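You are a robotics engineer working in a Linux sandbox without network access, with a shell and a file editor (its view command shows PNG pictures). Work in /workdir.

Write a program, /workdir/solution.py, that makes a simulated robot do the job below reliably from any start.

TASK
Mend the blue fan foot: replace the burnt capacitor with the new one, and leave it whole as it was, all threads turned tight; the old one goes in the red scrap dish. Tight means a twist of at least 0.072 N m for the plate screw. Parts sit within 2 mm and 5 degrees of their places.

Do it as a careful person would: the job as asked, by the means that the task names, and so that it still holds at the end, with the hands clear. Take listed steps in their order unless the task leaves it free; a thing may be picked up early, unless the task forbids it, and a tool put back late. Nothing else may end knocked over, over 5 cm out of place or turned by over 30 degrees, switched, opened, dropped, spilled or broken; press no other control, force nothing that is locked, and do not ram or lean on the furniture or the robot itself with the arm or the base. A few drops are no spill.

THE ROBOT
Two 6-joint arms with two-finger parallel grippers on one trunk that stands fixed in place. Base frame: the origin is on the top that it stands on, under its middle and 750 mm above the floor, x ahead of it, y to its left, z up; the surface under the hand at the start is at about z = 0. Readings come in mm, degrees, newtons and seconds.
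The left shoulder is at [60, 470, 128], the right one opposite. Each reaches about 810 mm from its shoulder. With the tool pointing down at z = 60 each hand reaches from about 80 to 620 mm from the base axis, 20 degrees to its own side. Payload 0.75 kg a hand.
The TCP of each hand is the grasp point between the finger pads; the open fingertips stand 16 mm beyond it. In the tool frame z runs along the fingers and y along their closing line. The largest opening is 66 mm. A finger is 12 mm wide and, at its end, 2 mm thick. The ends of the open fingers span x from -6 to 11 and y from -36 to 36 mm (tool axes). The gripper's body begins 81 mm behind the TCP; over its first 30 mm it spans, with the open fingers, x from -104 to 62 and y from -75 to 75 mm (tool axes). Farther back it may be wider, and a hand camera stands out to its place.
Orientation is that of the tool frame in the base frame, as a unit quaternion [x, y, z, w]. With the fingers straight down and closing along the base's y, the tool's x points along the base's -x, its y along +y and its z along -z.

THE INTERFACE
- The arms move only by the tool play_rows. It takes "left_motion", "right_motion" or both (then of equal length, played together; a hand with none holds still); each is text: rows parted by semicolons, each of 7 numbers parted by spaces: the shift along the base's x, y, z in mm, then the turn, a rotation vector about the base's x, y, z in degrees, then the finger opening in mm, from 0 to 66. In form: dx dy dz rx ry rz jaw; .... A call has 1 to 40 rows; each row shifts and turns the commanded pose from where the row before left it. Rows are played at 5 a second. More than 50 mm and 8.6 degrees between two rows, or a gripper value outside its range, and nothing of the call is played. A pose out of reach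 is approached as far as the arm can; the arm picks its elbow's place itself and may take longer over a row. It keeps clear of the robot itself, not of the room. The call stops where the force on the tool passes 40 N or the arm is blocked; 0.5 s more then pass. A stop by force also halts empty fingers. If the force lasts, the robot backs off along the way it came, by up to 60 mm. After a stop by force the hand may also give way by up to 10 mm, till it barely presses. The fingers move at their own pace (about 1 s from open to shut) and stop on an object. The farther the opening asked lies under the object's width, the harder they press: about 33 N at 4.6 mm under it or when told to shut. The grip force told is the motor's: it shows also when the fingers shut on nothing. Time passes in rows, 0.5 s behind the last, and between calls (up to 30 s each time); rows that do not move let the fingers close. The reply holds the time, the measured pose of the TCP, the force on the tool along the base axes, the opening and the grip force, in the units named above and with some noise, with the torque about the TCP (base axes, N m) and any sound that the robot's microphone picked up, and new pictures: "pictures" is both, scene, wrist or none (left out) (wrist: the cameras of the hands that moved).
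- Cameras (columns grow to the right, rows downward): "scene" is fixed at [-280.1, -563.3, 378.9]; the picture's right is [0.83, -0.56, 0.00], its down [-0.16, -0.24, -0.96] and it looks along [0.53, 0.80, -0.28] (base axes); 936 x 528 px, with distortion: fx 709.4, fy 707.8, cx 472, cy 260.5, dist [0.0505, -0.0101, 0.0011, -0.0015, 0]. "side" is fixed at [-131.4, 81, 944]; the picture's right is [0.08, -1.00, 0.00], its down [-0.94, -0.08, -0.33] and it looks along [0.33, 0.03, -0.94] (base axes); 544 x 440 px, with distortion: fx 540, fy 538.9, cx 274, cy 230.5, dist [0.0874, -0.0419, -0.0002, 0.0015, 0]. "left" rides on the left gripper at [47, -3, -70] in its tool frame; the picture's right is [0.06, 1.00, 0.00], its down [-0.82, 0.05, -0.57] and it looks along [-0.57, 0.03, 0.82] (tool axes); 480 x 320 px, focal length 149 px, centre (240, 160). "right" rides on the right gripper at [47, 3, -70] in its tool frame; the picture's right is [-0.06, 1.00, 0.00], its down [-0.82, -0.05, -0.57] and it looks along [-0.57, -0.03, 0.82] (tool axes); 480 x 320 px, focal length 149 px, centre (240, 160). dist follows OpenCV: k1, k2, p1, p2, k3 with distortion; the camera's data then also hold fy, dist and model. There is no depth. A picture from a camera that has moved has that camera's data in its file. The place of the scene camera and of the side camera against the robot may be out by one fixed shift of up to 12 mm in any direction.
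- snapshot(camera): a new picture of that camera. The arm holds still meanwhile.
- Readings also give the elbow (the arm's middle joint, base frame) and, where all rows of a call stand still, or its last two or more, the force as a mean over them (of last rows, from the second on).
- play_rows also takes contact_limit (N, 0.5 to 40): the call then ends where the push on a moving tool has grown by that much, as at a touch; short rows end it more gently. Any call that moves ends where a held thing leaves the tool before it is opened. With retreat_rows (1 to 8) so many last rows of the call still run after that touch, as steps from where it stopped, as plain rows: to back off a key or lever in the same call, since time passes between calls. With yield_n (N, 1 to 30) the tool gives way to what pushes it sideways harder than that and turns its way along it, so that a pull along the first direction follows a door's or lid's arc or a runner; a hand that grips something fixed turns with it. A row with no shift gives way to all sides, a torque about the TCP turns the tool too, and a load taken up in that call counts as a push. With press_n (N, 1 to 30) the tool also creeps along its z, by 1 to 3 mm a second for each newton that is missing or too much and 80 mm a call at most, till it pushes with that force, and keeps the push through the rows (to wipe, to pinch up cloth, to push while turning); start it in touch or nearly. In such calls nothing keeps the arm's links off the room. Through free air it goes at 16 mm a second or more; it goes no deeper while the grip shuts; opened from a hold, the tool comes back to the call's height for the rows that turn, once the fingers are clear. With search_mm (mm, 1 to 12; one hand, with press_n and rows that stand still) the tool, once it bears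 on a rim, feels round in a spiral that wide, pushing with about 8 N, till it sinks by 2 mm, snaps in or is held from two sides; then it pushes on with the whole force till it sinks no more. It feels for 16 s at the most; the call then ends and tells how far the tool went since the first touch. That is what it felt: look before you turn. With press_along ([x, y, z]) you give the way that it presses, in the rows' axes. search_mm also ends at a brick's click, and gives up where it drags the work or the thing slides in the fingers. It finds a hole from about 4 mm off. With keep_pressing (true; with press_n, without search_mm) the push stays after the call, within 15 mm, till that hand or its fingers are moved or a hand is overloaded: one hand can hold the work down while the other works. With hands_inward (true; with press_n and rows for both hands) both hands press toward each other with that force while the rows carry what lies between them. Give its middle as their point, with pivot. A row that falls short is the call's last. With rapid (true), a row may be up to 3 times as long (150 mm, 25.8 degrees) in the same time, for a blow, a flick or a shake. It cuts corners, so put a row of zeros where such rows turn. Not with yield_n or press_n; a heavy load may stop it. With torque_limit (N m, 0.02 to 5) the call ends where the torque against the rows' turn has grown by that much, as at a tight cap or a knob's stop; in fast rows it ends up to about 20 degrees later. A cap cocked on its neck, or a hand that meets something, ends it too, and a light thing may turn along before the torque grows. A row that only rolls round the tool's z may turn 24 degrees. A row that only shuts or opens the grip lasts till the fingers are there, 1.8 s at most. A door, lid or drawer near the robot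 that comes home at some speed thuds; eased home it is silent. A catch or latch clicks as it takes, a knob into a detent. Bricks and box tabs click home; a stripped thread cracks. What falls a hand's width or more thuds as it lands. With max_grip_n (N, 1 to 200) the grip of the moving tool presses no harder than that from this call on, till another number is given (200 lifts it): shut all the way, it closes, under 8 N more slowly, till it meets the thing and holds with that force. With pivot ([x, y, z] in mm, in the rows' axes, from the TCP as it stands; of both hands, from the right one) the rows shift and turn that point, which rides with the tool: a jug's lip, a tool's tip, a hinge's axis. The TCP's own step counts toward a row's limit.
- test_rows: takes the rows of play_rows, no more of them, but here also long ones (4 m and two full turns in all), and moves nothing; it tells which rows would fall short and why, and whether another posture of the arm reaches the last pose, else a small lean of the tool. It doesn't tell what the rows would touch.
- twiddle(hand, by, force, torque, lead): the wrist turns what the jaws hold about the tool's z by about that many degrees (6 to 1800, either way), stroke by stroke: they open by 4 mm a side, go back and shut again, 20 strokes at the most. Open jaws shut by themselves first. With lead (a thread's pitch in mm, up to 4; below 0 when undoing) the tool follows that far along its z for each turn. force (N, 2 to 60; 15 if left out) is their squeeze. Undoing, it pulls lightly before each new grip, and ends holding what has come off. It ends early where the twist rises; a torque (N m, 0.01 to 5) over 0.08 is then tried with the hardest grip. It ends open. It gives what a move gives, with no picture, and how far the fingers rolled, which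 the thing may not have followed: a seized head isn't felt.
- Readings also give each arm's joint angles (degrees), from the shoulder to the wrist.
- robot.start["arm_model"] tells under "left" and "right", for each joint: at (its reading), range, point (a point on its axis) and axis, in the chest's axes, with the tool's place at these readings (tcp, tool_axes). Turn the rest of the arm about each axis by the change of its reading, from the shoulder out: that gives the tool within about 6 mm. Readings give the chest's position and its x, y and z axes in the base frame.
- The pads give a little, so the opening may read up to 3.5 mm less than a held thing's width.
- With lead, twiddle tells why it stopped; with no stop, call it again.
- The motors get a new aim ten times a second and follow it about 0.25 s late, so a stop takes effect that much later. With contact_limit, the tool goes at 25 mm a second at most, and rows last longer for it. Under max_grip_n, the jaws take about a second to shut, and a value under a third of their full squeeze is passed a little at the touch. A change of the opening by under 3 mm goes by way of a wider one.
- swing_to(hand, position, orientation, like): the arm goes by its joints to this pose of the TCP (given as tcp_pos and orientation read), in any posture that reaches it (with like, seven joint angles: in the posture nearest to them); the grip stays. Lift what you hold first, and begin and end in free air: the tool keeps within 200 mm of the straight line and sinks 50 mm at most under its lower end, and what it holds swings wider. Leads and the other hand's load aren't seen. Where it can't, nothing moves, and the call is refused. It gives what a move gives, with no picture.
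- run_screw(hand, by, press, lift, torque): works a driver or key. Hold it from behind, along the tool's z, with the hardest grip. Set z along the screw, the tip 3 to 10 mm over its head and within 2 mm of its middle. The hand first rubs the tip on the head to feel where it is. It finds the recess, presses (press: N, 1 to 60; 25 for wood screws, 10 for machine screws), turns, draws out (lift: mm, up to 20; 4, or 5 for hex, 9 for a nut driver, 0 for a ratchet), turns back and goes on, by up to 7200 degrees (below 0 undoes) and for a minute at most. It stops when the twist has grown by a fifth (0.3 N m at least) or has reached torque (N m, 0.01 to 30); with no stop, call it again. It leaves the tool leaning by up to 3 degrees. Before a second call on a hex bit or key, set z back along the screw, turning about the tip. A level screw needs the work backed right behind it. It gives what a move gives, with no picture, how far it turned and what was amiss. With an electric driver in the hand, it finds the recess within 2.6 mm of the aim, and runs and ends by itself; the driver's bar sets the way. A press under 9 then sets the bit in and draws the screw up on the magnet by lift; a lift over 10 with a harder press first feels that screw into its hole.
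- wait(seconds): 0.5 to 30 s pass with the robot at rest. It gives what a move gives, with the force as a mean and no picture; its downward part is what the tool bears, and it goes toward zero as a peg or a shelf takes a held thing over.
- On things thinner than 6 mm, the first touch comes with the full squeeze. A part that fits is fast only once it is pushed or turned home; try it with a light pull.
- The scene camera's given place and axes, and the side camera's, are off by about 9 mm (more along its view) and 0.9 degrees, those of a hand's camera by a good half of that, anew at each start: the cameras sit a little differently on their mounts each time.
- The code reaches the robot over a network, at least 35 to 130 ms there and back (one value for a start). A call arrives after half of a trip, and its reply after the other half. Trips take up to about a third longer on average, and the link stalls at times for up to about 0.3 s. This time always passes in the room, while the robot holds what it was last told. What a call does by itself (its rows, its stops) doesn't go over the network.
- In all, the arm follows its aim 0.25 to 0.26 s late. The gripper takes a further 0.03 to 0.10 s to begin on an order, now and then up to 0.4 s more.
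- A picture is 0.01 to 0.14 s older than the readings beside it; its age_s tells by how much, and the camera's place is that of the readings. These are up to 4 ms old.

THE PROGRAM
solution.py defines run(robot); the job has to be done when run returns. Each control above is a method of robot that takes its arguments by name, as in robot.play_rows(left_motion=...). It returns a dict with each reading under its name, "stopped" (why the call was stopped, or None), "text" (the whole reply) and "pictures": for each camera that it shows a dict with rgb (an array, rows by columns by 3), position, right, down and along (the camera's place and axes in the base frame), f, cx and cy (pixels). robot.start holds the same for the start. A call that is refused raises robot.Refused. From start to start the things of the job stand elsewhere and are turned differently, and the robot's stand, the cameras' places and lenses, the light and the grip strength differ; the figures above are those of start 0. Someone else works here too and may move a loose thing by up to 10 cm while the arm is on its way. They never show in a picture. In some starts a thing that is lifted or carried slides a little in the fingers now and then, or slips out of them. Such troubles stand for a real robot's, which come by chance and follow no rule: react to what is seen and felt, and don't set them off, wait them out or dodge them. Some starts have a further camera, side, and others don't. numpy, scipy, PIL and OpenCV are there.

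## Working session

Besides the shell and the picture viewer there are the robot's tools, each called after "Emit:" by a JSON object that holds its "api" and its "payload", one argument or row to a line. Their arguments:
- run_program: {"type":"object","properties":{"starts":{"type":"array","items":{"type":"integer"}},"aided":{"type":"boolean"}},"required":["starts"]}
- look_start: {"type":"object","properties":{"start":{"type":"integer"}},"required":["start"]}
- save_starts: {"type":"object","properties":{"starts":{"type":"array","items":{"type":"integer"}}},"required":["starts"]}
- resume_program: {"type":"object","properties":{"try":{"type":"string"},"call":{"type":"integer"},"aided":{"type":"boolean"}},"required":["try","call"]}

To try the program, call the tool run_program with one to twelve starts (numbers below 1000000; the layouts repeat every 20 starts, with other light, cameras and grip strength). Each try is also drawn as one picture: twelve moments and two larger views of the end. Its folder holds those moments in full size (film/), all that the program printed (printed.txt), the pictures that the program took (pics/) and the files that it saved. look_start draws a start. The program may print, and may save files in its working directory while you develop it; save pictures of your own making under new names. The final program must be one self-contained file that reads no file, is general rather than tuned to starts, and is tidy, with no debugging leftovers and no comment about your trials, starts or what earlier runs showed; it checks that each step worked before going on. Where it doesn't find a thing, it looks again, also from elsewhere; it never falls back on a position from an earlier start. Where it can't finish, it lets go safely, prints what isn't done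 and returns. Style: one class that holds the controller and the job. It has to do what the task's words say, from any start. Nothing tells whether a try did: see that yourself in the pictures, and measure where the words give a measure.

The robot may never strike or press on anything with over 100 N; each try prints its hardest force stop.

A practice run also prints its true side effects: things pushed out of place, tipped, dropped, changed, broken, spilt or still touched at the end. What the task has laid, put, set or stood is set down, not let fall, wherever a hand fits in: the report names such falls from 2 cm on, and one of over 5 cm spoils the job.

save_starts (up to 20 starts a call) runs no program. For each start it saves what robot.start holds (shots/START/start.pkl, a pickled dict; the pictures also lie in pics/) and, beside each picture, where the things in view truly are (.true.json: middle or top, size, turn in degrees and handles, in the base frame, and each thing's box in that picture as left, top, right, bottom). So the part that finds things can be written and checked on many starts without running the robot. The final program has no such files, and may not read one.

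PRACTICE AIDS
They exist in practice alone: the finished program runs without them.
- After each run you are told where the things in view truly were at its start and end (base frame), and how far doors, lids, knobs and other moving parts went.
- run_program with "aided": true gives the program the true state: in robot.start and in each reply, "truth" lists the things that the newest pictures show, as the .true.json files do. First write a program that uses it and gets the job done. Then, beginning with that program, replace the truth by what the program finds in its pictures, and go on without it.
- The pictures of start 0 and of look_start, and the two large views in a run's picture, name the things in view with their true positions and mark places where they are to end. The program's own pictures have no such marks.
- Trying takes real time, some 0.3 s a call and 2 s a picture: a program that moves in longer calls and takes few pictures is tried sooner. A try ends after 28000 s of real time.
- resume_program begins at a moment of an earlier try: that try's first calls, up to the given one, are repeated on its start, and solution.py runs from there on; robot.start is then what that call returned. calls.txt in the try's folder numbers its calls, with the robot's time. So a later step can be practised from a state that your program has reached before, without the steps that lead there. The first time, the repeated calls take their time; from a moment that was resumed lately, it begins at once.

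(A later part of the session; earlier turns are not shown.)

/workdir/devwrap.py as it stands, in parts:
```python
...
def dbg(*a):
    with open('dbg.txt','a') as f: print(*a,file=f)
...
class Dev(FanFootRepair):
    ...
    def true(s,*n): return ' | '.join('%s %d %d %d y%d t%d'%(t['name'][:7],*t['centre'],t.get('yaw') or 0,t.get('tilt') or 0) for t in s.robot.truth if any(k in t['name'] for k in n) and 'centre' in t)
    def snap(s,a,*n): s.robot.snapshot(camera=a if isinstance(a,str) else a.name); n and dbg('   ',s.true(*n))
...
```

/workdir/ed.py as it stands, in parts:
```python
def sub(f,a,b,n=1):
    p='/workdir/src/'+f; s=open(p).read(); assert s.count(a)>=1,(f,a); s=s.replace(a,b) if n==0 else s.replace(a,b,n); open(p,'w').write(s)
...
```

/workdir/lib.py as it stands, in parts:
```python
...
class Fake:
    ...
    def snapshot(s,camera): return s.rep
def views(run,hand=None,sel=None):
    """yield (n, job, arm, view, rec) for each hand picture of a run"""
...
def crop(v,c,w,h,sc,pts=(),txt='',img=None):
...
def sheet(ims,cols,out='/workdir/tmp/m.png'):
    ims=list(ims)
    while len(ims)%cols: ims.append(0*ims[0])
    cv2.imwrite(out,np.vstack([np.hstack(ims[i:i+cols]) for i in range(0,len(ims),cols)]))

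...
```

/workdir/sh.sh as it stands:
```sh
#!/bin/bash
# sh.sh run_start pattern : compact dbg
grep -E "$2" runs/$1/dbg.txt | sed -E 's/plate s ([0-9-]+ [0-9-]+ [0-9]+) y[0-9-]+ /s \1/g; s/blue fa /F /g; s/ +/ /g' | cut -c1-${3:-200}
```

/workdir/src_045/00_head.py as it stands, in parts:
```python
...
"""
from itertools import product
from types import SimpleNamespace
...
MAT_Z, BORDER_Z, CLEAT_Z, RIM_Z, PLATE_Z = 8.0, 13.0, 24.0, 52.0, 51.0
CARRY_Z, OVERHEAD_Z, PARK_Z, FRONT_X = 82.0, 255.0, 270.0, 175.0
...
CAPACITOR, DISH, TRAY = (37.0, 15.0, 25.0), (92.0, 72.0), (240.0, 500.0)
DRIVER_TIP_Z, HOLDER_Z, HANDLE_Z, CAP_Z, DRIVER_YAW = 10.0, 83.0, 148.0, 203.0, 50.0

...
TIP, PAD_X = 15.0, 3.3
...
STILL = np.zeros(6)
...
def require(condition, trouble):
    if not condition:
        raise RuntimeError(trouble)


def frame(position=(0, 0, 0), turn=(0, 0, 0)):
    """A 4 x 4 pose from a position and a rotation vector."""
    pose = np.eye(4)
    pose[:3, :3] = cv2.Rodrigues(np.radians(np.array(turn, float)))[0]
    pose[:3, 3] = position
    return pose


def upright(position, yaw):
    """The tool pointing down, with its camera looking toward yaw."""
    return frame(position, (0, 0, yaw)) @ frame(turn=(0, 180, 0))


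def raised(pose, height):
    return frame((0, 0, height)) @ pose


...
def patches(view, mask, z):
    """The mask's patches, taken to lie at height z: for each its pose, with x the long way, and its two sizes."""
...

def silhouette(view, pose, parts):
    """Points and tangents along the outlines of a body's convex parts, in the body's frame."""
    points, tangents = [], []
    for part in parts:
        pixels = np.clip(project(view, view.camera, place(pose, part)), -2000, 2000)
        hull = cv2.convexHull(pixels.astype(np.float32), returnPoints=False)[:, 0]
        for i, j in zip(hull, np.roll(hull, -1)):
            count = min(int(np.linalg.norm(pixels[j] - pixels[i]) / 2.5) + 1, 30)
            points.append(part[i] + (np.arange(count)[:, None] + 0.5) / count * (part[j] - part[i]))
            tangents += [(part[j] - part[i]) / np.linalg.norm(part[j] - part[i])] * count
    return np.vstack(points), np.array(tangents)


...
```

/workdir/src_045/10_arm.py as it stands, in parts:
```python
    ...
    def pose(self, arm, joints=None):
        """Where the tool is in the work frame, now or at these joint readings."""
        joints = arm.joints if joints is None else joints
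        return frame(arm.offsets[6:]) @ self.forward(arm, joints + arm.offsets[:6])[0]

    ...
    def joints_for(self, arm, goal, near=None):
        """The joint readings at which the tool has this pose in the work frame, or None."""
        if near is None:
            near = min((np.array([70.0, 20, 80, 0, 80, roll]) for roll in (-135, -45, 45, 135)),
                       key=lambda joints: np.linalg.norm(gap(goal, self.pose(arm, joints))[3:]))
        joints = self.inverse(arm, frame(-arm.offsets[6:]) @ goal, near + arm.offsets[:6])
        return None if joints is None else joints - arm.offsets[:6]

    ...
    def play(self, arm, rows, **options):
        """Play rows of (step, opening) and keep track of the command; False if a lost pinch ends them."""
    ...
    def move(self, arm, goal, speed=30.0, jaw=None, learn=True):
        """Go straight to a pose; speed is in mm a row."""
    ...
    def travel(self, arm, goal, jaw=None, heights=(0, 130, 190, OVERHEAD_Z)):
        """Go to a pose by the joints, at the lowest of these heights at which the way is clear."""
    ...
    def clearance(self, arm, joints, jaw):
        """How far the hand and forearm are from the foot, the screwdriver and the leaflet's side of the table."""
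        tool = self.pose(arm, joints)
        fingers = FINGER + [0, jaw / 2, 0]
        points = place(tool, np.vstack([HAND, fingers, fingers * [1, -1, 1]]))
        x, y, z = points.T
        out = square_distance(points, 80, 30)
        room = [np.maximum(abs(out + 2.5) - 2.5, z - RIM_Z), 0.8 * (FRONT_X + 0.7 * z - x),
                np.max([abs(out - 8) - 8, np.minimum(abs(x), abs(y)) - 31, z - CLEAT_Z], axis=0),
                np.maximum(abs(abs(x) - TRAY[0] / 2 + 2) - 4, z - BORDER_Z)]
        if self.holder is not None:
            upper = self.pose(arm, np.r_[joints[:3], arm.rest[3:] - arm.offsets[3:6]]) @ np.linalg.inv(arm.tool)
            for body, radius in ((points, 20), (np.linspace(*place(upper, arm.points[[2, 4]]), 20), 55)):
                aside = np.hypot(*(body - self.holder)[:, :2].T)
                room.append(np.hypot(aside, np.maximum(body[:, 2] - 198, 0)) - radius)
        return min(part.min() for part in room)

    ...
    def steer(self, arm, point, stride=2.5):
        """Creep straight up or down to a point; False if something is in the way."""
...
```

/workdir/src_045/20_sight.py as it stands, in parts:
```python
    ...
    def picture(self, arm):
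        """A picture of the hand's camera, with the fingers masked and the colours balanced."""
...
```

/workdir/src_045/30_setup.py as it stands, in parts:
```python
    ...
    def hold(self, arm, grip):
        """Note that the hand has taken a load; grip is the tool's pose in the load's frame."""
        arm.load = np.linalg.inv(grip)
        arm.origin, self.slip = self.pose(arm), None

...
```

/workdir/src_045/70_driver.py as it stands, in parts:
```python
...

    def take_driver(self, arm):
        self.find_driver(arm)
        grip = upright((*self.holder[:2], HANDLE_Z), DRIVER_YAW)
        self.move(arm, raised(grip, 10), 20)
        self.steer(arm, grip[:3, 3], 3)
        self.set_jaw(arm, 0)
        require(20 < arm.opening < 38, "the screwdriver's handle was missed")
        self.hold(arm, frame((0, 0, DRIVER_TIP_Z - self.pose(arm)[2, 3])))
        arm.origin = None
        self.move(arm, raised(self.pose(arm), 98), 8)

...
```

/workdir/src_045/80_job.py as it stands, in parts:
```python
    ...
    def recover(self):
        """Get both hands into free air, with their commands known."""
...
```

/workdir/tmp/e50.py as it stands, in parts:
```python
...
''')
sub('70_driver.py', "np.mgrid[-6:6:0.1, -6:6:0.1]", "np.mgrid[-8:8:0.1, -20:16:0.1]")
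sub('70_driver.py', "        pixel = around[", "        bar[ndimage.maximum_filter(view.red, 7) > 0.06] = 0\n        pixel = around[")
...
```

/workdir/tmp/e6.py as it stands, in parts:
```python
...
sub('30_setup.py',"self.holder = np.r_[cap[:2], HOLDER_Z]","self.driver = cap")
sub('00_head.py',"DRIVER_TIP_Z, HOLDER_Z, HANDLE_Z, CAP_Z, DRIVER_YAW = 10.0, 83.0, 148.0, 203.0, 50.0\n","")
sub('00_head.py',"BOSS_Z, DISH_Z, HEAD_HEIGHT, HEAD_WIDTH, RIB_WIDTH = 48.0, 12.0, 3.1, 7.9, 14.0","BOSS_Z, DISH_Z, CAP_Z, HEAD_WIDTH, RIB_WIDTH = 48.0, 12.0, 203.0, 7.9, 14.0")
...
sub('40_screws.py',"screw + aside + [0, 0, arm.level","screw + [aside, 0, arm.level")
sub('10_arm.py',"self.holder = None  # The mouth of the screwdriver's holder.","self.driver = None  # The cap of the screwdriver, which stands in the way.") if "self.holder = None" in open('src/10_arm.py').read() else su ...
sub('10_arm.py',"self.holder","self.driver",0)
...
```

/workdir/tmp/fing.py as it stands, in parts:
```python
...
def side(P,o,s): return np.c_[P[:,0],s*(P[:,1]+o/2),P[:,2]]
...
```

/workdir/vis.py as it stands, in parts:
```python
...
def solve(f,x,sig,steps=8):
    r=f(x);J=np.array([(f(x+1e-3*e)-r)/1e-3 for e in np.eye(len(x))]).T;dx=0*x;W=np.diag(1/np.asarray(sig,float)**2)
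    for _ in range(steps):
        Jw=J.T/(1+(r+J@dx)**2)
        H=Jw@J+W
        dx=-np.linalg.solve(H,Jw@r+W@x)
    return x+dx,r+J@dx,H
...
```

View /workdir/tmp/m.png

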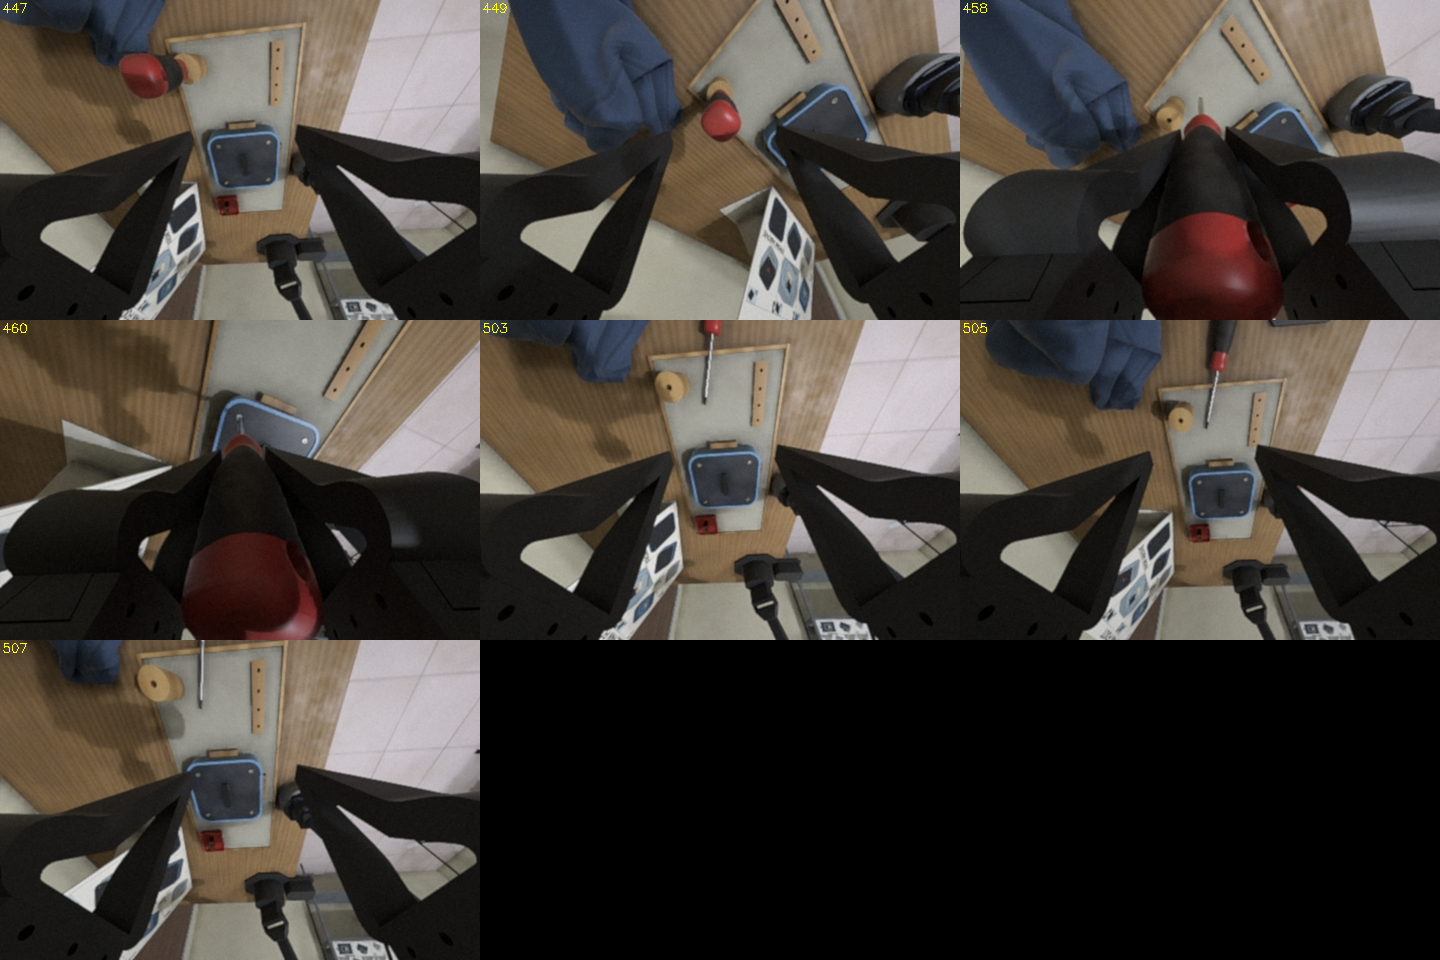

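```bash
cd /workdir; cat e_x.py | head -30; sed -n 494,504p runs/045_start413/calls.txt | cut -c1-120; cat > tmp/v.py <<'EOF'
from lib import *
L=pickle.load(open('runs/045_start413/log.pkl','rb'))
sc=L[0]['pictures']['scene']; print(sc.keys())
T=[t for t in L[0]['truth'] if 'driver' in t['name']][0]; print(T)
R=np.array([sc['right'],sc['down'],sc['along']]); p=R@(np.array(T['centre'])-sc['position']); u=(sc['cx']+sc['f']*p[0]/p[2],sc['cy']+sc['f']*p[1]/p[2]); print(u,sc['f']/p[2])
v=SimpleNamespace(rgb=sc['rgb']); ims=[crop(v,u,100,260,3)]
for n,j,a,v,r in views('045_start413','right',[505]):
    ims.append(crop(v,(258,65),50,130,6))
    for z in (20,200,260,290,310):
        for xy in ((75,-205),(15,-200),(0,-320),(-60,-360)):
            print(z,xy,j.joints_for(a,upright((*xy,z),50)))
sheet(ims,2)
EOF
./py tmp/v.py
```

```text
RESUME=[('040_start371',91)]
def main(d):
    arm=d.right; screw=SCREWS[3]
    def scr(): return [t for t in d.robot.truth if t['name']=='plate screw' and np.hypot(t['centre'][0]-132,t['centre'][1]+100)<30][0]
    last=[scr()['yaw']]
    def st(tag):
        t=scr()
        dbg('#%d %-10s z %.1f Fz %.1f Mz %.2f o %.1f j6 %.0f g %.0f| screw %d yaw %d dyaw %d t%d'%(d.robot.n,tag,d.pose(arm)[2,3]-TIP-51,arm.force[2],arm.moment[2],arm.opening,arm.joints[5],d.reply['right_gripper_force'],t['centre'][2],t['yaw'],wrap(t['yaw']-last[0]),t['tilt']),d.sounds); d.sounds=''; last[0]=t['yaw']
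    st('start'); d.twirl(arm,*UNDO[-1]); st('unseat')
    d.set_jaw(arm,22); d.move(arm,raised(d.pose(arm),30),learn=False); d.swing(arm,arm.joints); st('up')
    d.pinch_screw(arm,screw,20-95,1.1)
    for r in RUN_IN[:5]: d.twirl(arm,*r); st('in')
    P=frame((PAD_X-0.8,0,0))
    for lim in (0.05,0.05,0.05,0.075,0.09,0.11,0.14):
        d.set_jaw(arm,22 if arm.opening>2 else 0); d.move(arm,raised(d.pose(arm),30),learn=False); d.swing(arm,arm.joints)
        d.pinch_screw(arm,screw,20+95,-0.4)
        free=d.play(arm,[(s,0) for s in d.roll_steps(arm,P,range(6,181,6))],torque_limit=lim); st('lim %.3f %s'%(lim,free))
    d.set_jaw(arm,22 if arm.opening>2 else 0); d.move(arm,raised(d.pose(arm),30),learn=False); d.swing(arm,arm.joints)
    d.take_driver(arm)
    head=upright(screw+[0,0,PLATE_Z+HEAD_HEIGHT],20)
    d.travel(arm,raised(head,22)@np.linalg.inv(arm.load)); d.unsettle(.6,.3); d.look(arm); d.carry(arm,raised(head,14)); d.steer(arm,raised(head,3)[:3,3]); d.touch_down(arm,raised(head,-8)[:3,3],3); d.press(arm,8)
    def roll(a):
        n=int(abs(a)/6.1)+1; d.play(arm,[(s,0) for s in d.roll_steps(arm,arm.load,np.arange(1,n+1)*a/n)])
    for k in range(8): roll(-20); st('back')
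    for k in range(70):
        roll(5 if k>6 else 10); M=[arm.moment[2]]
        for _ in range(4): d.play(arm,[(STILL,0)]); M.append(arm.moment[2])
        dbg('ramp',scr()['yaw'],'%.3f'%np.mean(M))
        if np.mean(M)>0.22: break
494 1177.3 s play_rows
495 1178.1 s swing_to
496 1180.7 s play_rows
497 1180.8 s snapshot
498 1182.0 s play_rows
499 1182.8 s swing_to
500 1183.9 s play_rows
501 1184.7 s swing_to
502 1187.3 s play_rows
503 1187.3 s snapshot
504 1189.3 s play_rows
dict_keys(['position', 'right', 'down', 'along', 'f', 'cx', 'cy', 'fy', 'dist', 'model', 'age_s', 'rgb'])
{'name': 'cross screwdriver', 'centre': [257.0, -125.0, 112.0], 'size': [204.0, 34.0, 31.0], 'yaw': 176.0, 'tilt': 86, 'foot_top_z': [9.0, 215.0], 'handles': [[262.0, -125.0, 169.0]]}
(np.float64(503.392843410125), np.float64(341.2877214956696)) 0.7311931835891471
20 (75, -205) [ 48.79   2.72 130.41   0.79  45.06   0.80]
20 (15, -200) [ 59.52  -2.26 136.78   0.80  43.67  11.52]
20 (0, -320) [ 41.78 -22.12 156.14   0.78  44.17  -6.21]
20 (-60, -360) [ 48.62 -43.22 167.11   0.79  54.30   0.63]
200 (75, -205) [ 48.79 -12.38 108.82   0.79  81.75   0.80]
200 (15, -200) [ 59.52 -18.28 114.28   0.80  82.19  11.53]
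200 (0, -320) [ 41.78 -39.09 128.73   0.79  88.55  -6.21]
200 (-60, -360) [ 48.62 -54.54 134.99   0.79  97.74   0.63]
260 (75, -205) [ 48.79 -12.56  97.52   0.79  93.23   0.80]
260 (15, -200) [ 59.52 -18.38 102.89   0.80  93.68  11.53]
260 (0, -320) [ 41.78 -37.91 116.57   0.79  99.53  -6.21]
260 (-60, -360) [ 48.61 -51.44 122.23   0.79 107.40   0.63]
290 (75, -205) [ 48.79 -11.81  90.99   0.79  99.00   0.80]
290 (15, -200) [ 59.52 -17.59  96.41   0.80  99.37  11.53]
290 (0, -320) [ 41.78 -36.55 109.94   0.79 104.80  -6.21]
290 (-60, -360) [ 48.62 -49.30 115.42   0.79 112.07   0.63]
310 (75, -205) [ 48.79 -10.98  86.25   0.79 102.91   0.80]
310 (15, -200) [ 59.52 -16.75  91.74   0.80 103.20  11.54]
310 (0, -320) [ 41.78 -35.38 105.28   0.79 108.29  -6.21]
310 (-60, -360) [ 48.62 -47.67 110.68   0.79 115.17   0.63]
```

View /workdir/tmp/m.png

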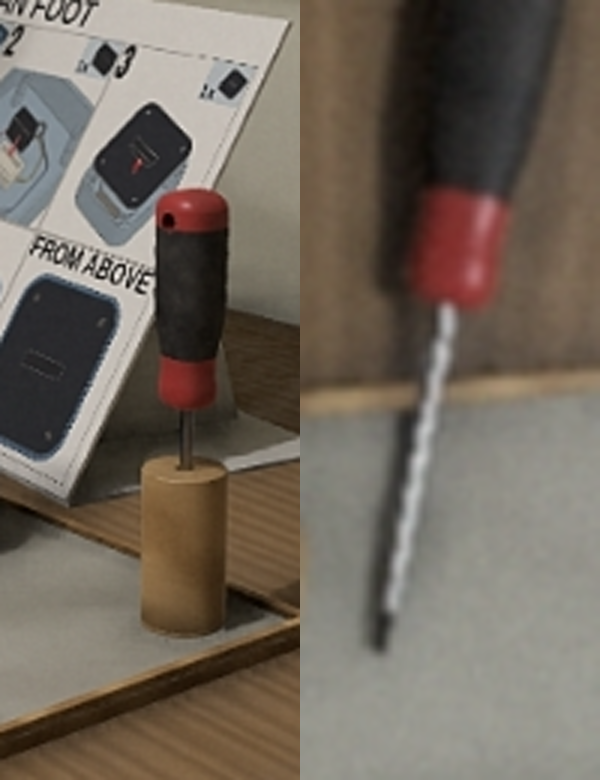

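```bash
cd /workdir; cat > tmp/e52.py <<'EOF'
from ed import *
sub('00_head.py', "from itertools import product", "from itertools import permutations, product")
sub('00_head.py', "def silhouette(view", '''def triangulate(eyes, spots):
    """The point nearest to the lines of sight from these eyes through these spots."""
    rays = [(spot - eye) / np.linalg.norm(spot - eye) for eye, spot in zip(eyes, spots)]
    across = [np.eye(3) - np.outer(ray, ray) for ray in rays]
    return np.linalg.solve(sum(across), sum(each @ eye for each, eye in zip(across, eyes)))


def silhouette(view''')
sub('70_driver.py', "    def take_driver(", '''    def see_handle(self, arm, tool):
        """Look from a pose for the lying handle; gives the camera's place, the red cap and the red collar, or None."""
        self.travel(arm, tool, 66)
        view = self.picture(arm)
        reds = [(pose[:3, 3], size) for pose, size, _ in patches(view, view.red > 0.06, 20) if 15 < size < 65]
        dbg('#%d' % self.robot.n, 'reds', reds, self.true('driver', 'blue fan'))
        for (cap, large), (collar, small) in permutations(reds, 2):
            if large > small and 55 < np.linalg.norm(cap - collar) < 130:
                return view.camera[:3, 3], cap, collar
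        return None

    def take_driver(''')
EOF
PYTHONPATH=. python3 tmp/e52.py; cat > e.py <<'EOF'
RESUME=[('045_start413',501)]
def main(d):
    arm=d.right; d.recover()
    def st(tag):
        d.robot.snapshot(camera='right'); T=[t for t in d.robot.truth if 'driver' in t['name']][0]
        dbg('#%d'%d.robot.n,tag,d.pose(arm)[:3,3],d.reply['right_tcp_pos'],'o',arm.opening,d.reply['right_gripper_force'],T['centre'],T['handles'],T['tilt'],T['foot_top_z'],arm.force)
    for y in (-100,-250,-390):
        seen=d.see_handle(arm,upright((20,y,PARK_Z),90))
    _,cap,collar=seen
    yaw=np.degrees(np.arctan2(*(collar-cap)[1::-1]))
    S=[d.see_handle(arm,upright((*cap[:2],170),yaw)@frame((-65,y,0))) for y in (-50,50)]
    eyes,caps,collars=zip(*S); cap,collar=triangulate(eyes,caps),triangulate(eyes,collars); dbg(cap,collar,np.linalg.norm(cap-collar))
    yaw=np.degrees(np.arctan2(*(collar-cap)[1::-1])); way=(collar-cap)/np.linalg.norm(collar-cap)
    grip=upright(cap+16*way,yaw)@frame((-PAD_X,0,-5))
    d.travel(arm,raised(grip,45),60); d.move(arm,raised(grip,14),15); d.steer(arm,grip[:3,3]); st('down')
    d.play(arm,[(STILL,0)]*12,max_grip_n=3); st('shut')
    d.hold(arm,frame((0,0,-178)))
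    for k in range(1,5):
        d.move(arm,frame(way*[1,1,0]*[0,10,30,80,130][k])@raised(grip,[0,50,100,160,215][k]),10); st('lift')
    d.snap('scene')
    for g in (3,2,1.5,1):
        d.play(arm,[(STILL,0)]*15,max_grip_n=g); st('g%s'%g)
    d.snap('scene')
    d.play(arm,[(STILL,0)]*5,max_grip_n=200); st('firm')
EOF
./mk.sh e.py
```

```text
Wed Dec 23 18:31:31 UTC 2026
```

Emit:
{"api": "resume_program", "payload": {
  "try": "045_start413",
  "call": 501,
  "aided": true
}}

```text
start 413: the program crashed; ended at 1233 s after 43 calls; force stops 0; side effects: none; picture: runs/046_start413/film.png
truly, at the start (base frame, mm): bottom plate middle [185.0, 80.0, 55.0], turned -90.0 degrees; new capacitor middle [145.0, 205.0, 21.0], turned -57.0 degrees; plate screw middle [130.0, 135.0, 47.0], turned -90.0 degrees; plate screw middle [240.0, 135.0, 47.0], turned -90.0 degrees; plate screw middle [130.0, 25.0, 47.0], turned -90.0 degrees; plate screw middle [240.0, 25.0, 47.0], turned -90.0 degrees; red scrap dish top [255.0, 265.0, 12.0], turned -90.0 degrees; blue work shorts middle [390.0, -405.0, 29.0], its own corners (two of the hem, then the upper outer ends) [[356.0, -451.0, 2.0], [452.0, -440.0, 1.0], [458.0, -446.0, 35.0], [391.0, -492.0, 1.0]], the middle of its top edge [479.0, -394.0, 55.0], 24% lying open; fan foot leaflet middle [463.0, 240.0, 133.0], turned -99.0 degrees; red scrap dish middle [255.0, 265.0, 17.0], turned -90.0 degrees; cross screwdriver middle [257.0, -125.0, 112.0], turned 176.0 degrees; blue fan foot middle [185.0, 80.0, 30.0], turned -90.0 degrees; repair tray middle [185.0, 80.0, 42.0], turned -90.0 degrees
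truly, at the end (base frame, mm): bottom plate middle [184.0, -48.0, 55.0], turned -89.0 degrees; new capacitor middle [183.0, -47.0, 32.0], turned -89.0 degrees; plate screw middle [127.0, 7.0, 47.0], turned -148.0 degrees; plate screw middle [237.0, 9.0, 47.0], turned -136.0 degrees; plate screw middle [129.0, -103.0, 47.0], turned -173.0 degrees; plate screw middle [239.0, -101.0, 47.0], turned -177.0 degrees; burnt capacitor middle [253.0, 148.0, 25.0], turned -90.0 degrees; red scrap dish top [251.0, 147.0, 12.0], turned -89.0 degrees; cross screwdriver middle [195.0, -315.0, 19.0], turned 76.0 degrees; blue work shorts middle [390.0, -405.0, 29.0], its own corners (two of the hem, then the upper outer ends) [[356.0, -451.0, 2.0], [452.0, -440.0, 1.0], [458.0, -446.0, 35.0], [391.0, -492.0, 1.0]], the middle of its top edge [479.0, -394.0, 55.0], 24% lying open; repair tray middle [183.0, -47.0, 42.0], turned -89.0 degrees; blue fan foot middle [183.0, -47.0, 30.0], turned -89.0 degrees; red scrap dish middle [251.0, 147.0, 17.0], turned -89.0 degrees; fan foot leaflet middle [463.0, 240.0, 133.0], turned -99.0 degrees
Traceback (most recent call last):
  File "solution.py", line 1464, in run
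    try: main(d)
         ~~~~^^^
  File "solution.py", line 1484, in main
    d.move(arm,frame(way*[1,1,0]*[0,10,30,80,130][k])@raised(grip,[0,50,100,160,215][k]),10); st('lift')
    ~~~~~~^^^^^^^^^^^^^^^^^^^^^^^^^^^^^^^^^^^^^^^^^^^^^^^^^^^^^^^^^^^^^^^^^^^^^^^^^^^^^^^^^^
  File "solution.py", line 1459, in move
    r=super().move(arm,goal,*a,**k)
  File "solution.py", line 471, in move
    self.follow(arm, path[1:], jaw, learn)
    ~~~~~~~~~~~^^^^^^^^^^^^^^^^^^^^^^^^^^^
  File "solution.py", line 460, in follow
    require(any(self.play(arm, self.rows_through(arm, commands, jaw)) for _ in range(2)), "a move was cut short")
            ~~~^^^^^^^^^^^^^^^^^^^^^^^^^^^^^^^^^^^^^^^^^^^^^^^^^^^^^^^^^^^^^^^^^^^^^^^^^
  File "solution.py", line 460, in <genexpr>
    require(any(self.play(arm, self.rows_through(arm, commands, jaw)) for _ in range(2)), "a move was cut short")
                ~~~~~~~~~^^^^^^^^^^^^^^^^^^^^^^^^^^^^^^^^^^^^^^^^^^^^
  File "solution.py", line 430, in play
    raise RuntimeError(f"the load slipped out of the {arm.name} hand")
RuntimeError: the load slipped out of the right hand
```

```bash
cd /workdir; ./sh.sh 046_start413 "." 260; cat > tmp/v.py <<'EOF'
from lib import *
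ims=[]
for n,j,a,v,r in views(sys.argv[1],'right'):
    ims.append(crop(v,(240,160),480,320,1,txt=n))
sheet(ims[int(sys.argv[2]):][:9],3)
EOF
./py tmp/v.py 046_start413 0
```

```text
#507 reds [] F 183 -47 30 y-89 t0 | cross s 195 -315 19 y76 t22
#509 reds [(array([ 6.35, -282.06, 20.00]), 27.392498016357422)] cross s 195 -315 19 y76 t22 | F 183 -47 30 y-89 t0
#511 reds [(array([ 9.03, -278.07, 20.00]), 30.497589111328125), (array([ -9.36, -358.25, 20.00]), 35.153465270996094)] cross s 195 -315 19 y76 t22
#513 reds [(array([ 7.49, -280.79, 20.00]), 28.86749839782715), (array([ -11.64, -360.27, 20.00]), 34.12339401245117)] cross s 195 -315 19 y76 t22 | F 183 -47 30 y-89 t0
#515 reds [(array([ 5.56, -280.99, 20.00]), 27.826173782348633), (array([ -13.48, -360.97, 20.00]), 35.139678955078125)] cross s 195 -315 19 y76 t22 | F 183 -47 30 y-89 t0
[ -12.70 -361.01 16.31] [ 6.76 -279.85 15.87] 83.45977527502984
 ! 516 play_rows ["right hand out of reach, approached as far as the arm can: row 6 (row 6: the arm would meet the robot's body; short by 7.0 mm and 0.0 degrees)"]
 ! 517 play_rows ["right hand out of reach, approached as far as the arm can: row 2 (row 2: the arm would meet the robot's body; short by 3.0 mm and 0.0 degrees)"]
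 ! 518 play_rows ["right hand out of reach, approached as far as the arm can: row 1 (row 1: the arm would meet the robot's body; short by 6.0 mm and 0.0 degrees)"]
 ! 519 play_rows ["right hand out of reach, approached as far as the arm can: row 1 (row 1: the arm would meet the robot's body; short by 3.0 mm and 0.0 degrees)"]
 ! 520 play_rows ["right hand out of reach, approached as far as the arm can: row 1 (row 1: the arm would meet the robot's body; short by 4.0 mm and 0.0 degrees)"]
 ! 521 play_rows ["right hand out of reach, approached as far as the arm can: row 1 (row 1: the arm would meet the robot's body; short by 4.0 mm and 0.0 degrees)"]
 ! 522 play_rows ["right hand out of reach, approached as far as the arm can: row 1 (row 1: the arm would meet the robot's body; short by 4.0 mm and 0.0 degrees)"]
 ! 525 play_rows ["right hand out of reach, approached as far as the arm can: row 1 (row 1: the arm would meet the robot's body; short by 3.0 mm and 0.0 degrees)"]
 ! 526 play_rows ["right hand out of reach, approached as far as the arm can: row 1 (row 1: the arm would meet the robot's body; short by 4.0 mm and 0.0 degrees)"]
 ! 528 play_rows ["right hand out of reach, approached as far as the arm can: row 1 (row 1: the arm would meet the robot's body; short by 3.0 mm and 0.0 degrees)"]
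 ! 529 play_rows ["right hand out of reach, approached as far as the arm can: row 1 (row 1: the arm would meet the robot's body; short by 4.0 mm and 0.0 degrees)"]
 ! 530 play_rows ["right hand out of reach, approached as far as the arm can: row 1 (row 1: the arm would meet the robot's body; short by 4.0 mm and 0.0 degrees)"]
 ! 532 play_rows ["right hand out of reach, approached as far as the arm can: row 1 (row 1: the arm would meet the robot's body; short by 3.0 mm and 0.0 degrees)"]
 ! 533 play_rows ["right hand out of reach, approached as far as the arm can: row 1 (row 1: the arm would meet the robot's body; short by 3.0 mm and 0.0 degrees)"]
 ! 535 play_rows ["right hand out of reach, approached as far as the arm can: row 1 (row 1: the arm would meet the robot's body; short by 4.0 mm and 0.0 degrees)"]
 ! 538 play_rows ["right hand out of reach, approached as far as the arm can: row 1 (row 1: the arm would meet the robot's body; short by 4.0 mm and 0.0 degrees)"]
 ! 540 play_rows ["right hand out of reach, approached as far as the arm can: row 1 (row 1: the arm would meet the robot's body; short by 3.0 mm and 0.0 degrees)"]
#541 down [ -9.70 -336.55 68.44] [171.1, -375.6, 68.9] o 59.7 0.1 [195.0, -315.0, 19.0] [[181.0, -370.0, 15.0]] 22 [-8.0, 47.0] [1.60 1.40 3.10]
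#543 shut [ -11.25 -337.39 66.53] [169.6, -376.4, 66.9] o 0.0 0.0 [195.0, -315.0, 19.0] [[181.0, -370.0, 15.0]] 22 [-8.0, 47.0] [0.70 1.40 0.10]
```

View /workdir/tmp/m.png

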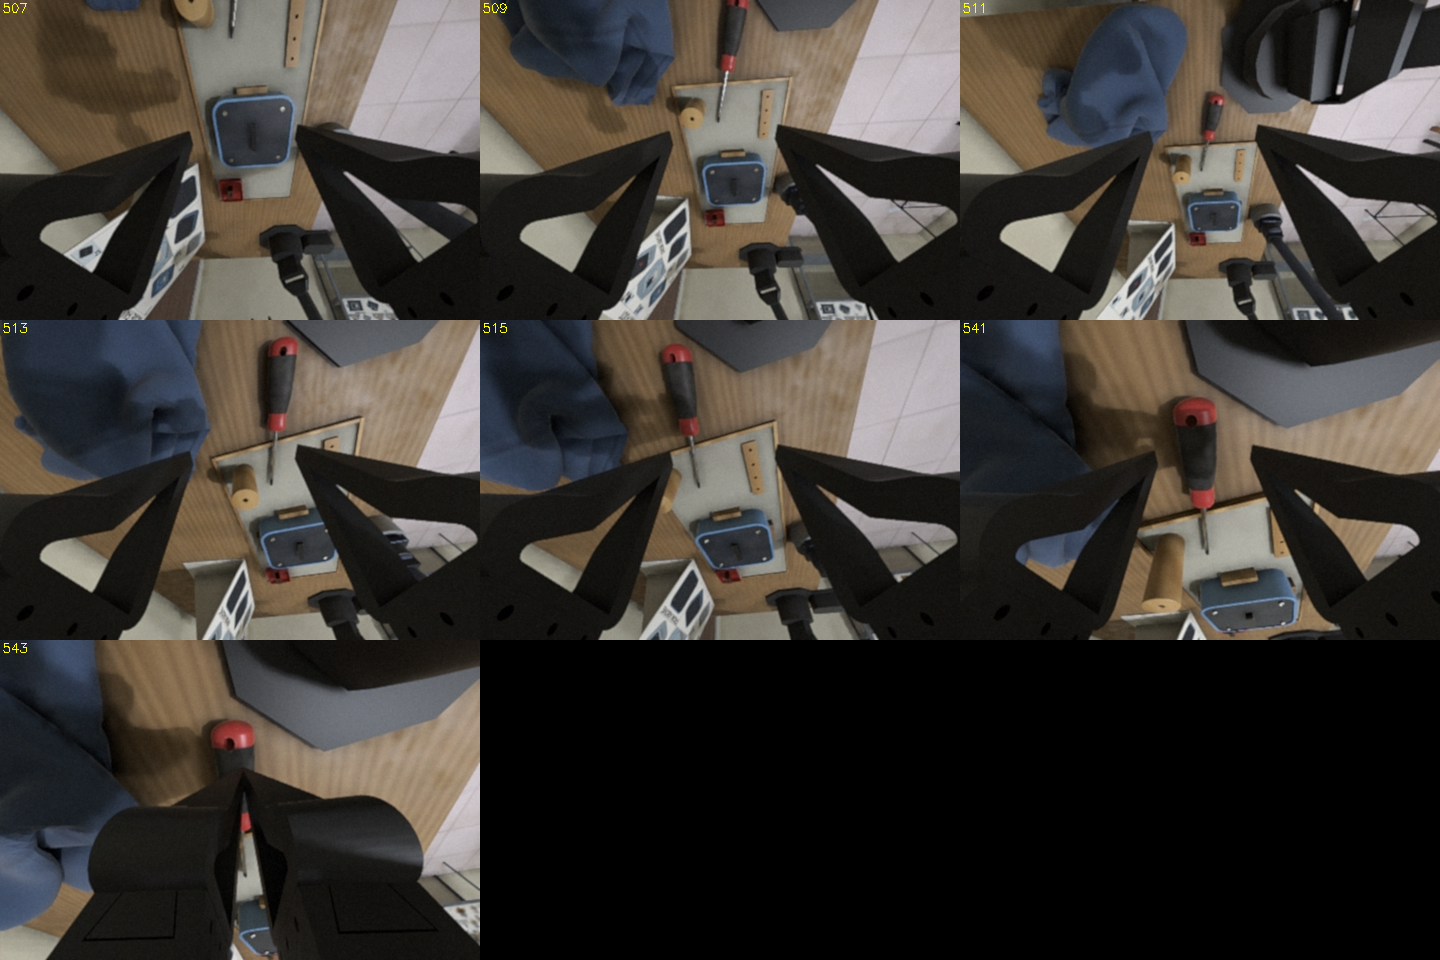

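```bash
cd /workdir; cat > tmp/e53.py <<'EOF'
from ed import *
sub('10_arm.py', "                np.maximum(abs(abs(x) - TRAY[0] / 2 + 2) - 4, z - BORDER_Z)]", "                np.maximum(abs(abs(x) - TRAY[0] / 2 + 2) - 4, z - BORDER_Z),\n                np.maximum(np.hypot(*(points - arm.points[1] - arm.offsets[6:])[:, :2].T) - 105, z - 200)]")
sub('10_arm.py', "from the foot, the screwdriver and the leaflet's side of the table.", "from the foot, the screwdriver, the shoulder and the leaflet's side.")
sub('70_driver.py', "    def take_driver(", '''    def find_handle(self, arm):
        """Search the table for the fallen screwdriver; gives the grip near its cap that has most room."""
        def room(grip):
            joints = self.joints_for(arm, grip)
            return -np.inf if joints is None else min(self.clearance(arm, joints, 52), 12) - 20 * grip[2, 2]
        for y in (-250, -390, -110, 10):
            seen = self.see_handle(arm, upright((20, y, OVERHEAD_Z), 90))
            sides = [self.see_handle(arm, upright((seen[1] + seen[2]) / 2 + [x, 20, 180], 90))
                     for x in ((-50, 50) if seen else ())]
            if seen and all(sides):
                eyes, caps, collars = zip(*sides)
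                cap, collar = triangulate(eyes, caps), triangulate(eyes, collars)
                dbg(cap, collar, np.linalg.norm(collar - cap))
                if abs(np.linalg.norm(collar - cap) - CAP_TO_COLLAR) < 8:
                    yaw = np.degrees(np.arctan2(*(collar - cap)[1::-1]))
                    grips = [upright(0.8 * cap + 0.2 * collar, yaw + turn) @ frame(turn=(0, lean, 0))
                             @ frame((-PAD_X, 0, -5)) for turn, lean in product((0, 180), range(-40, 41, 10))]
                    require(max(map(room, grips)) > 15, "no hand gets at the fallen screwdriver")
                    return max(grips, key=room)
        raise RuntimeError("the fallen screwdriver isn't found")

    def take_driver(''')
sub('00_head.py', "DRIVER_TIP_Z, HOLDER_Z, HANDLE_Z, CAP_Z, DRIVER_YAW = 10.0, 83.0, 148.0, 203.0, 50.0", "DRIVER_TIP_Z, HOLDER_Z, HANDLE_Z, CAP_Z, CAP_TO_COLLAR, DRIVER_YAW = 10.0, 83.0, 148.0, 203.0, 83.0, 50.0")
EOF
PYTHONPATH=. python3 tmp/e53.py; cat > e.py <<'EOF'
RESUME=[('045_start413',501)]
def main(d):
    arm=d.right; d.recover()
    def st(tag):
        d.robot.snapshot(camera='right'); T=[t for t in d.robot.truth if 'driver' in t['name']][0]
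        dbg('#%d'%d.robot.n,tag,d.pose(arm)[:3,3],d.reply['right_tcp_pos'],'o',arm.opening,d.reply['right_gripper_force'],T['centre'],T['handles'],T['tilt'],T['foot_top_z'],arm.force)
    grip=d.find_handle(arm); dbg(grip, d.joints_for(arm,grip))
    d.travel(arm,raised(grip,45),52); d.move(arm,raised(grip,14),15); d.steer(arm,grip[:3,3]); st('down')
    d.play(arm,[(STILL,0)]*12,max_grip_n=3); st('shut')
    d.hold(arm,frame((0,0,-178)))
    yaw=np.degrees(np.arctan2(-grip[0,1],grip[1,1]))
    d.move(arm,raised(grip,50),10); st('lift')
    for k in range(2,5):
        d.move(arm,upright(grip[:3,3]+np.array([.23,.97,0])*[0,10,30,80,130][k]+[0,0,[0,50,100,160,235][k]],yaw),10); st('lift')
    d.snap('scene')
    for g in (3,2,1.5,1):
        d.play(arm,[(STILL,0)]*15,max_grip_n=g); st('g%s'%g)
    d.snap('scene')
    d.play(arm,[(STILL,0)]*5,max_grip_n=200); st('firm')
EOF
./mk.sh e.py
```

```text
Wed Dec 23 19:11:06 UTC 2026
```

Emit:
{"api": "resume_program", "payload": {
  "try": "045_start413",
  "call": 501,
  "aided": true
}}

```text
start 413: the program crashed; ended at 1237 s after 40 calls; force stops 0; side effects: none; picture: runs/047_start413/film.png
truly, at the start (base frame, mm): bottom plate middle [185.0, 80.0, 55.0], turned -90.0 degrees; new capacitor middle [145.0, 205.0, 21.0], turned -57.0 degrees; plate screw middle [130.0, 135.0, 47.0], turned -90.0 degrees; plate screw middle [240.0, 135.0, 47.0], turned -90.0 degrees; plate screw middle [130.0, 25.0, 47.0], turned -90.0 degrees; plate screw middle [240.0, 25.0, 47.0], turned -90.0 degrees; red scrap dish top [255.0, 265.0, 12.0], turned -90.0 degrees; blue work shorts middle [390.0, -405.0, 29.0], its own corners (two of the hem, then the upper outer ends) [[356.0, -451.0, 2.0],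 [452.0, -440.0, 1.0], [458.0, -446.0, 35.0], [391.0, -492.0, 1.0]], the middle of its top edge [479.0, -394.0, 55.0], 24% lying open; fan foot leaflet middle [463.0, 240.0, 133.0], turned -99.0 degrees; red scrap dish middle [255.0, 265.0, 17.0], turned -90.0 degrees; cross screwdriver middle [257.0, -125.0, 112.0], turned 176.0 degrees; blue fan foot middle [185.0, 80.0, 30.0], turned -90.0 degrees; repair tray middle [185.0, 80.0, 42.0], turned -90.0 degrees
truly, at the end (base frame, mm): bottom plate middle [184.0, -47.0, 55.0], turned -89.0 degrees; plate screw middle [127.0, 8.0, 47.0], turned -148.0 degrees; plate screw middle [237.0, 9.0, 47.0], turned -136.0 degrees; plate screw middle [129.0, -102.0, 47.0], turned -173.0 degrees; plate screw middle [239.0, -101.0, 47.0], turned -177.0 degrees; burnt capacitor middle [253.0, 148.0, 25.0], turned -90.0 degrees; red scrap dish top [251.0, 147.0, 12.0], turned -89.0 degrees; cross screwdriver middle [199.0, -229.0, 21.0], turned -94.0 degrees; blue work shorts middle [390.0, -405.0, 29.0], its own corners (two of the hem, then the upper outer ends) [[356.0, -451.0, 2.0], [452.0, -440.0, 1.0], [458.0, -446.0, 35.0], [391.0, -492.0, 1.0]], the middle of its top edge [479.0, -394.0, 55.0], 24% lying open; repair tray middle [183.0, -47.0, 42.0], turned -89.0 degrees; blue fan foot middle [183.0, -47.0, 30.0], turned -89.0 degrees; red scrap dish middle [251.0, 147.0, 17.0], turned -89.0 degrees; fan foot leaflet middle [463.0, 240.0, 133.0], turned -99.0 degrees
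Traceback (most recent call last):
  File "solution.py", line 1486, in run
    try: main(d)
         ~~~~^^^
  File "solution.py", line 1501, in main
    d.move(arm,upright(grip[:3,3]+np.array([.23,.97,0])*[0,10,30,80,130][k]+[0,0,[0,50,100,160,235][k]],yaw),10); st('lift')
    ~~~~~~^^^^^^^^^^^^^^^^^^^^^^^^^^^^^^^^^^^^^^^^^^^^^^^^^^^^^^^^^^^^^^^^^^^^^^^^^^^^^^^^^^^^^^^^^^^^^^^^^^^^^^
  File "solution.py", line 1481, in move
    r=super().move(arm,goal,*a,**k)
  File "solution.py", line 471, in move
    self.follow(arm, path[1:], jaw, learn)
    ~~~~~~~~~~~^^^^^^^^^^^^^^^^^^^^^^^^^^^
  File "solution.py", line 460, in follow
    require(any(self.play(arm, self.rows_through(arm, commands, jaw)) for _ in range(2)), "a move was cut short")
            ~~~^^^^^^^^^^^^^^^^^^^^^^^^^^^^^^^^^^^^^^^^^^^^^^^^^^^^^^^^^^^^^^^^^^^^^^^^^
  File "solution.py", line 460, in <genexpr>
    require(any(self.play(arm, self.rows_through(arm, commands, jaw)) for _ in range(2)), "a move was cut short")
                ~~~~~~~~~^^^^^^^^^^^^^^^^^^^^^^^^^^^^^^^^^^^^^^^^^^^^
  File "solution.py", line 430, in play
    raise RuntimeError(f"the load slipped out of the {arm.name} hand")
RuntimeError: the load slipped out of the right hand
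```

```bash
cd /workdir; ./sh.sh 047_start413 "." 220 | head -50; ./py tmp/v.py 047_start413 4
```

```text
#507 reds [(array([ 6.66, -281.94, 20.00]), 27.753660202026367)] cross s 195 -315 19 y76 t22 | F 183 -47 30 y-89 t0
#509 reds [(array([ 8.04, -276.16, 20.00]), 33.144752502441406), (array([ -9.50, -357.99, 20.00]), 35.884910583496094)] cross s 195 -315 19 y76 t22
#511 reds [(array([ 6.62, -280.33, 20.00]), 27.897554397583008), (array([ -12.87, -360.09, 20.00]), 33.71274948120117)] cross s 195 -315 19 y76 t22 | F 183 -47 30 y-89 t0
#513 reds [(array([ 7.20, -280.04, 20.00]), 29.19203758239746), (array([ -11.66, -360.08, 20.00]), 34.40825271606445)] cross s 195 -315 19 y76 t22 | F 183 -47 30 y-89 t0
[ -12.42 -360.31 16.90] [ 6.96 -279.83 18.53] 82.79965992024445
[[ -0.20 -0.97 -0.12 -7.29]
 [ -0.84 0.23 -0.49 -339.00]
 [ 0.50 0.00 -0.87 19.90]
 [ 0.00 0.00 0.00 1.00]] [ 53.91 -2.88 145.35 -11.31 64.28 -12.77]
 ! 514 play_rows ["right hand out of reach, approached as far as the arm can: row 22 (row 22: the arm would meet the robot's body; short by 3.0 mm and 0.0 degrees)"]
 ! 515 play_rows ["right hand out of reach, approached as far as the arm can: row 3 (row 3: the arm would meet the robot's body; short by 9.0 mm and 0.0 degrees)"]
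 ! 516 play_rows ["right hand out of reach, approached as far as the arm can: row 1 (row 1: the arm would meet the robot's body; short by 4.0 mm and 0.0 degrees)"]
#534 down [ -7.57 -339.21 22.99] [170.6, -377.8, 19.6] o 51.9 0.1 [195.0, -315.0, 19.0] [[181.0, -370.0, 15.0]] 22 [-8.0, 47.0] [-0.40 0.00 1.60]
#536 shut [ -7.84 -340.01 22.18] [170.3, -378.6, 18.7] o 33.6 1.5 [194.0, -315.0, 19.0] [[181.0, -370.0, 15.0]] 22 [-8.0, 47.0] [0.00 1.20 1.20]
#538 lift [ -5.98 -339.46 99.95] [172.2, -378.3, 96.6] o 33.3 3.1 [199.0, -323.0, 60.0] [[183.0, -372.0, 83.0]] 30 [0.0, 121.0] [-0.10 0.80 -0.70]
#540 lift [ 0.88 -314.10 147.44] [180.7, -352.8, 147.8] o 33.0 2.6 [209.0, -311.0, 86.0] [[191.0, -348.0, 125.0]] 44 [3.0, 169.0] [-2.00 -3.80 4.10]
 ! 541 play_rows ['stopped in row 12 (right hand): the held thing left the tool; the commanded pose is now the measured one']
```

View /workdir/tmp/m.png

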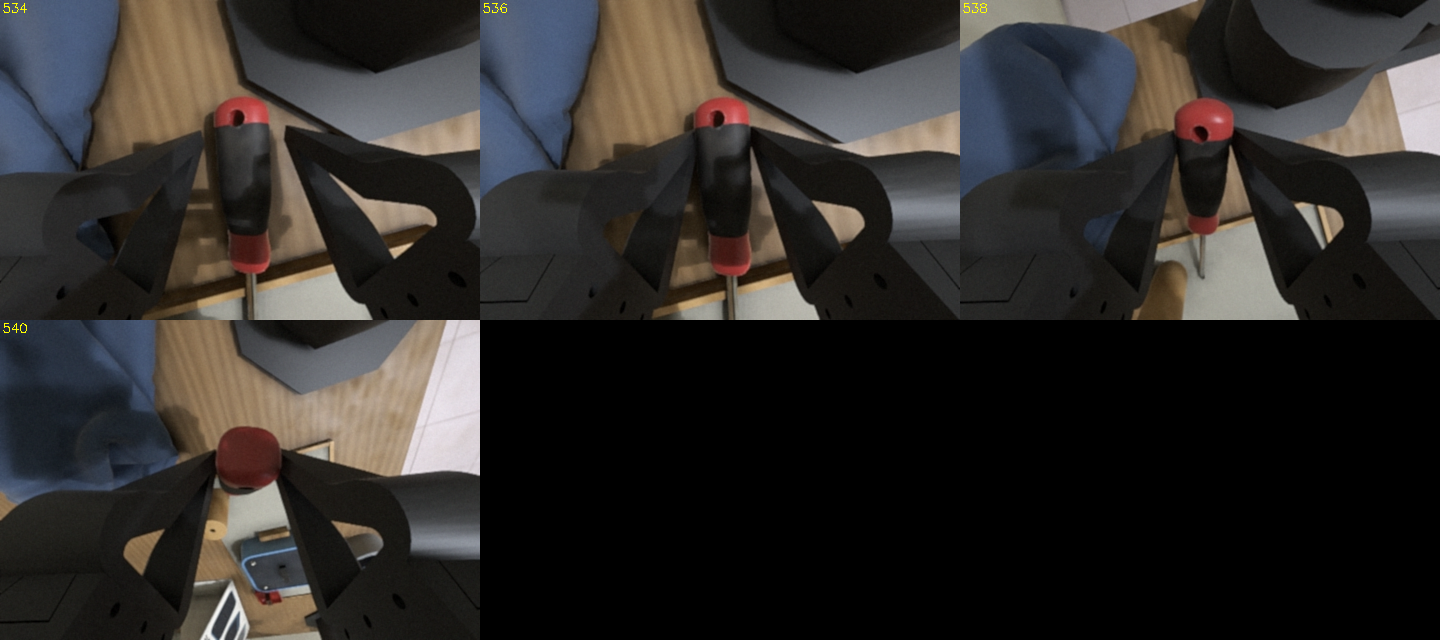

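```bash
cd /workdir; cat > tmp/e54.py <<'EOF'
from ed import *
sub('70_driver.py', "0.8 * cap + 0.2 * collar", "0.7 * cap + 0.3 * collar")
sub('70_driver.py', "frame((-PAD_X, 0, -5))", "frame((-PAD_X, 0, -2))")
sub('10_arm.py', "T) - 105, z - 200)", "T) - 115, z - 200)")
EOF
PYTHONPATH=. python3 tmp/e54.py; cat > e.py <<'EOF'
RESUME=[('045_start413',501)]
def main(d):
    arm=d.right; d.recover()
    def st(tag):
        d.robot.snapshot(camera='right'); T=[t for t in d.robot.truth if 'driver' in t['name']][0]
        dbg('#%d'%d.robot.n,tag,d.pose(arm)[:3,3],d.reply['right_tcp_pos'],'o',arm.opening,d.reply['right_gripper_force'],T['centre'],T['handles'],T['tilt'],T['foot_top_z'],arm.force)
    grip=d.find_handle(arm); dbg(grip, d.joints_for(arm,grip))
    d.travel(arm,raised(grip,35),52); d.move(arm,raised(grip,14),15); d.steer(arm,grip[:3,3]); st('down')
    d.play(arm,[(STILL,0)]*12,max_grip_n=6); st('shut')
    d.hold(arm,frame((0,0,-170)))
    yaw=np.degrees(np.arctan2(-grip[0,1],grip[1,1]))
    d.move(arm,raised(grip,100),10); st('lift')
    d.move(arm,raised(grip,170),10); st('lift')
    d.move(arm,raised(grip,240),10); st('lift')
    d.move(arm,upright((15,-200,270),DRIVER_YAW),15); st('there')
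    for g in (6,4.5,3.5,2.5):
        d.play(arm,[(STILL,0)]*15,max_grip_n=g); st('g%s'%g)
    d.play(arm,[(STILL,0)]*5,max_grip_n=200); st('firm')
EOF
./mk.sh e.py
```

```text
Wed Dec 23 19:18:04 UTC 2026
```

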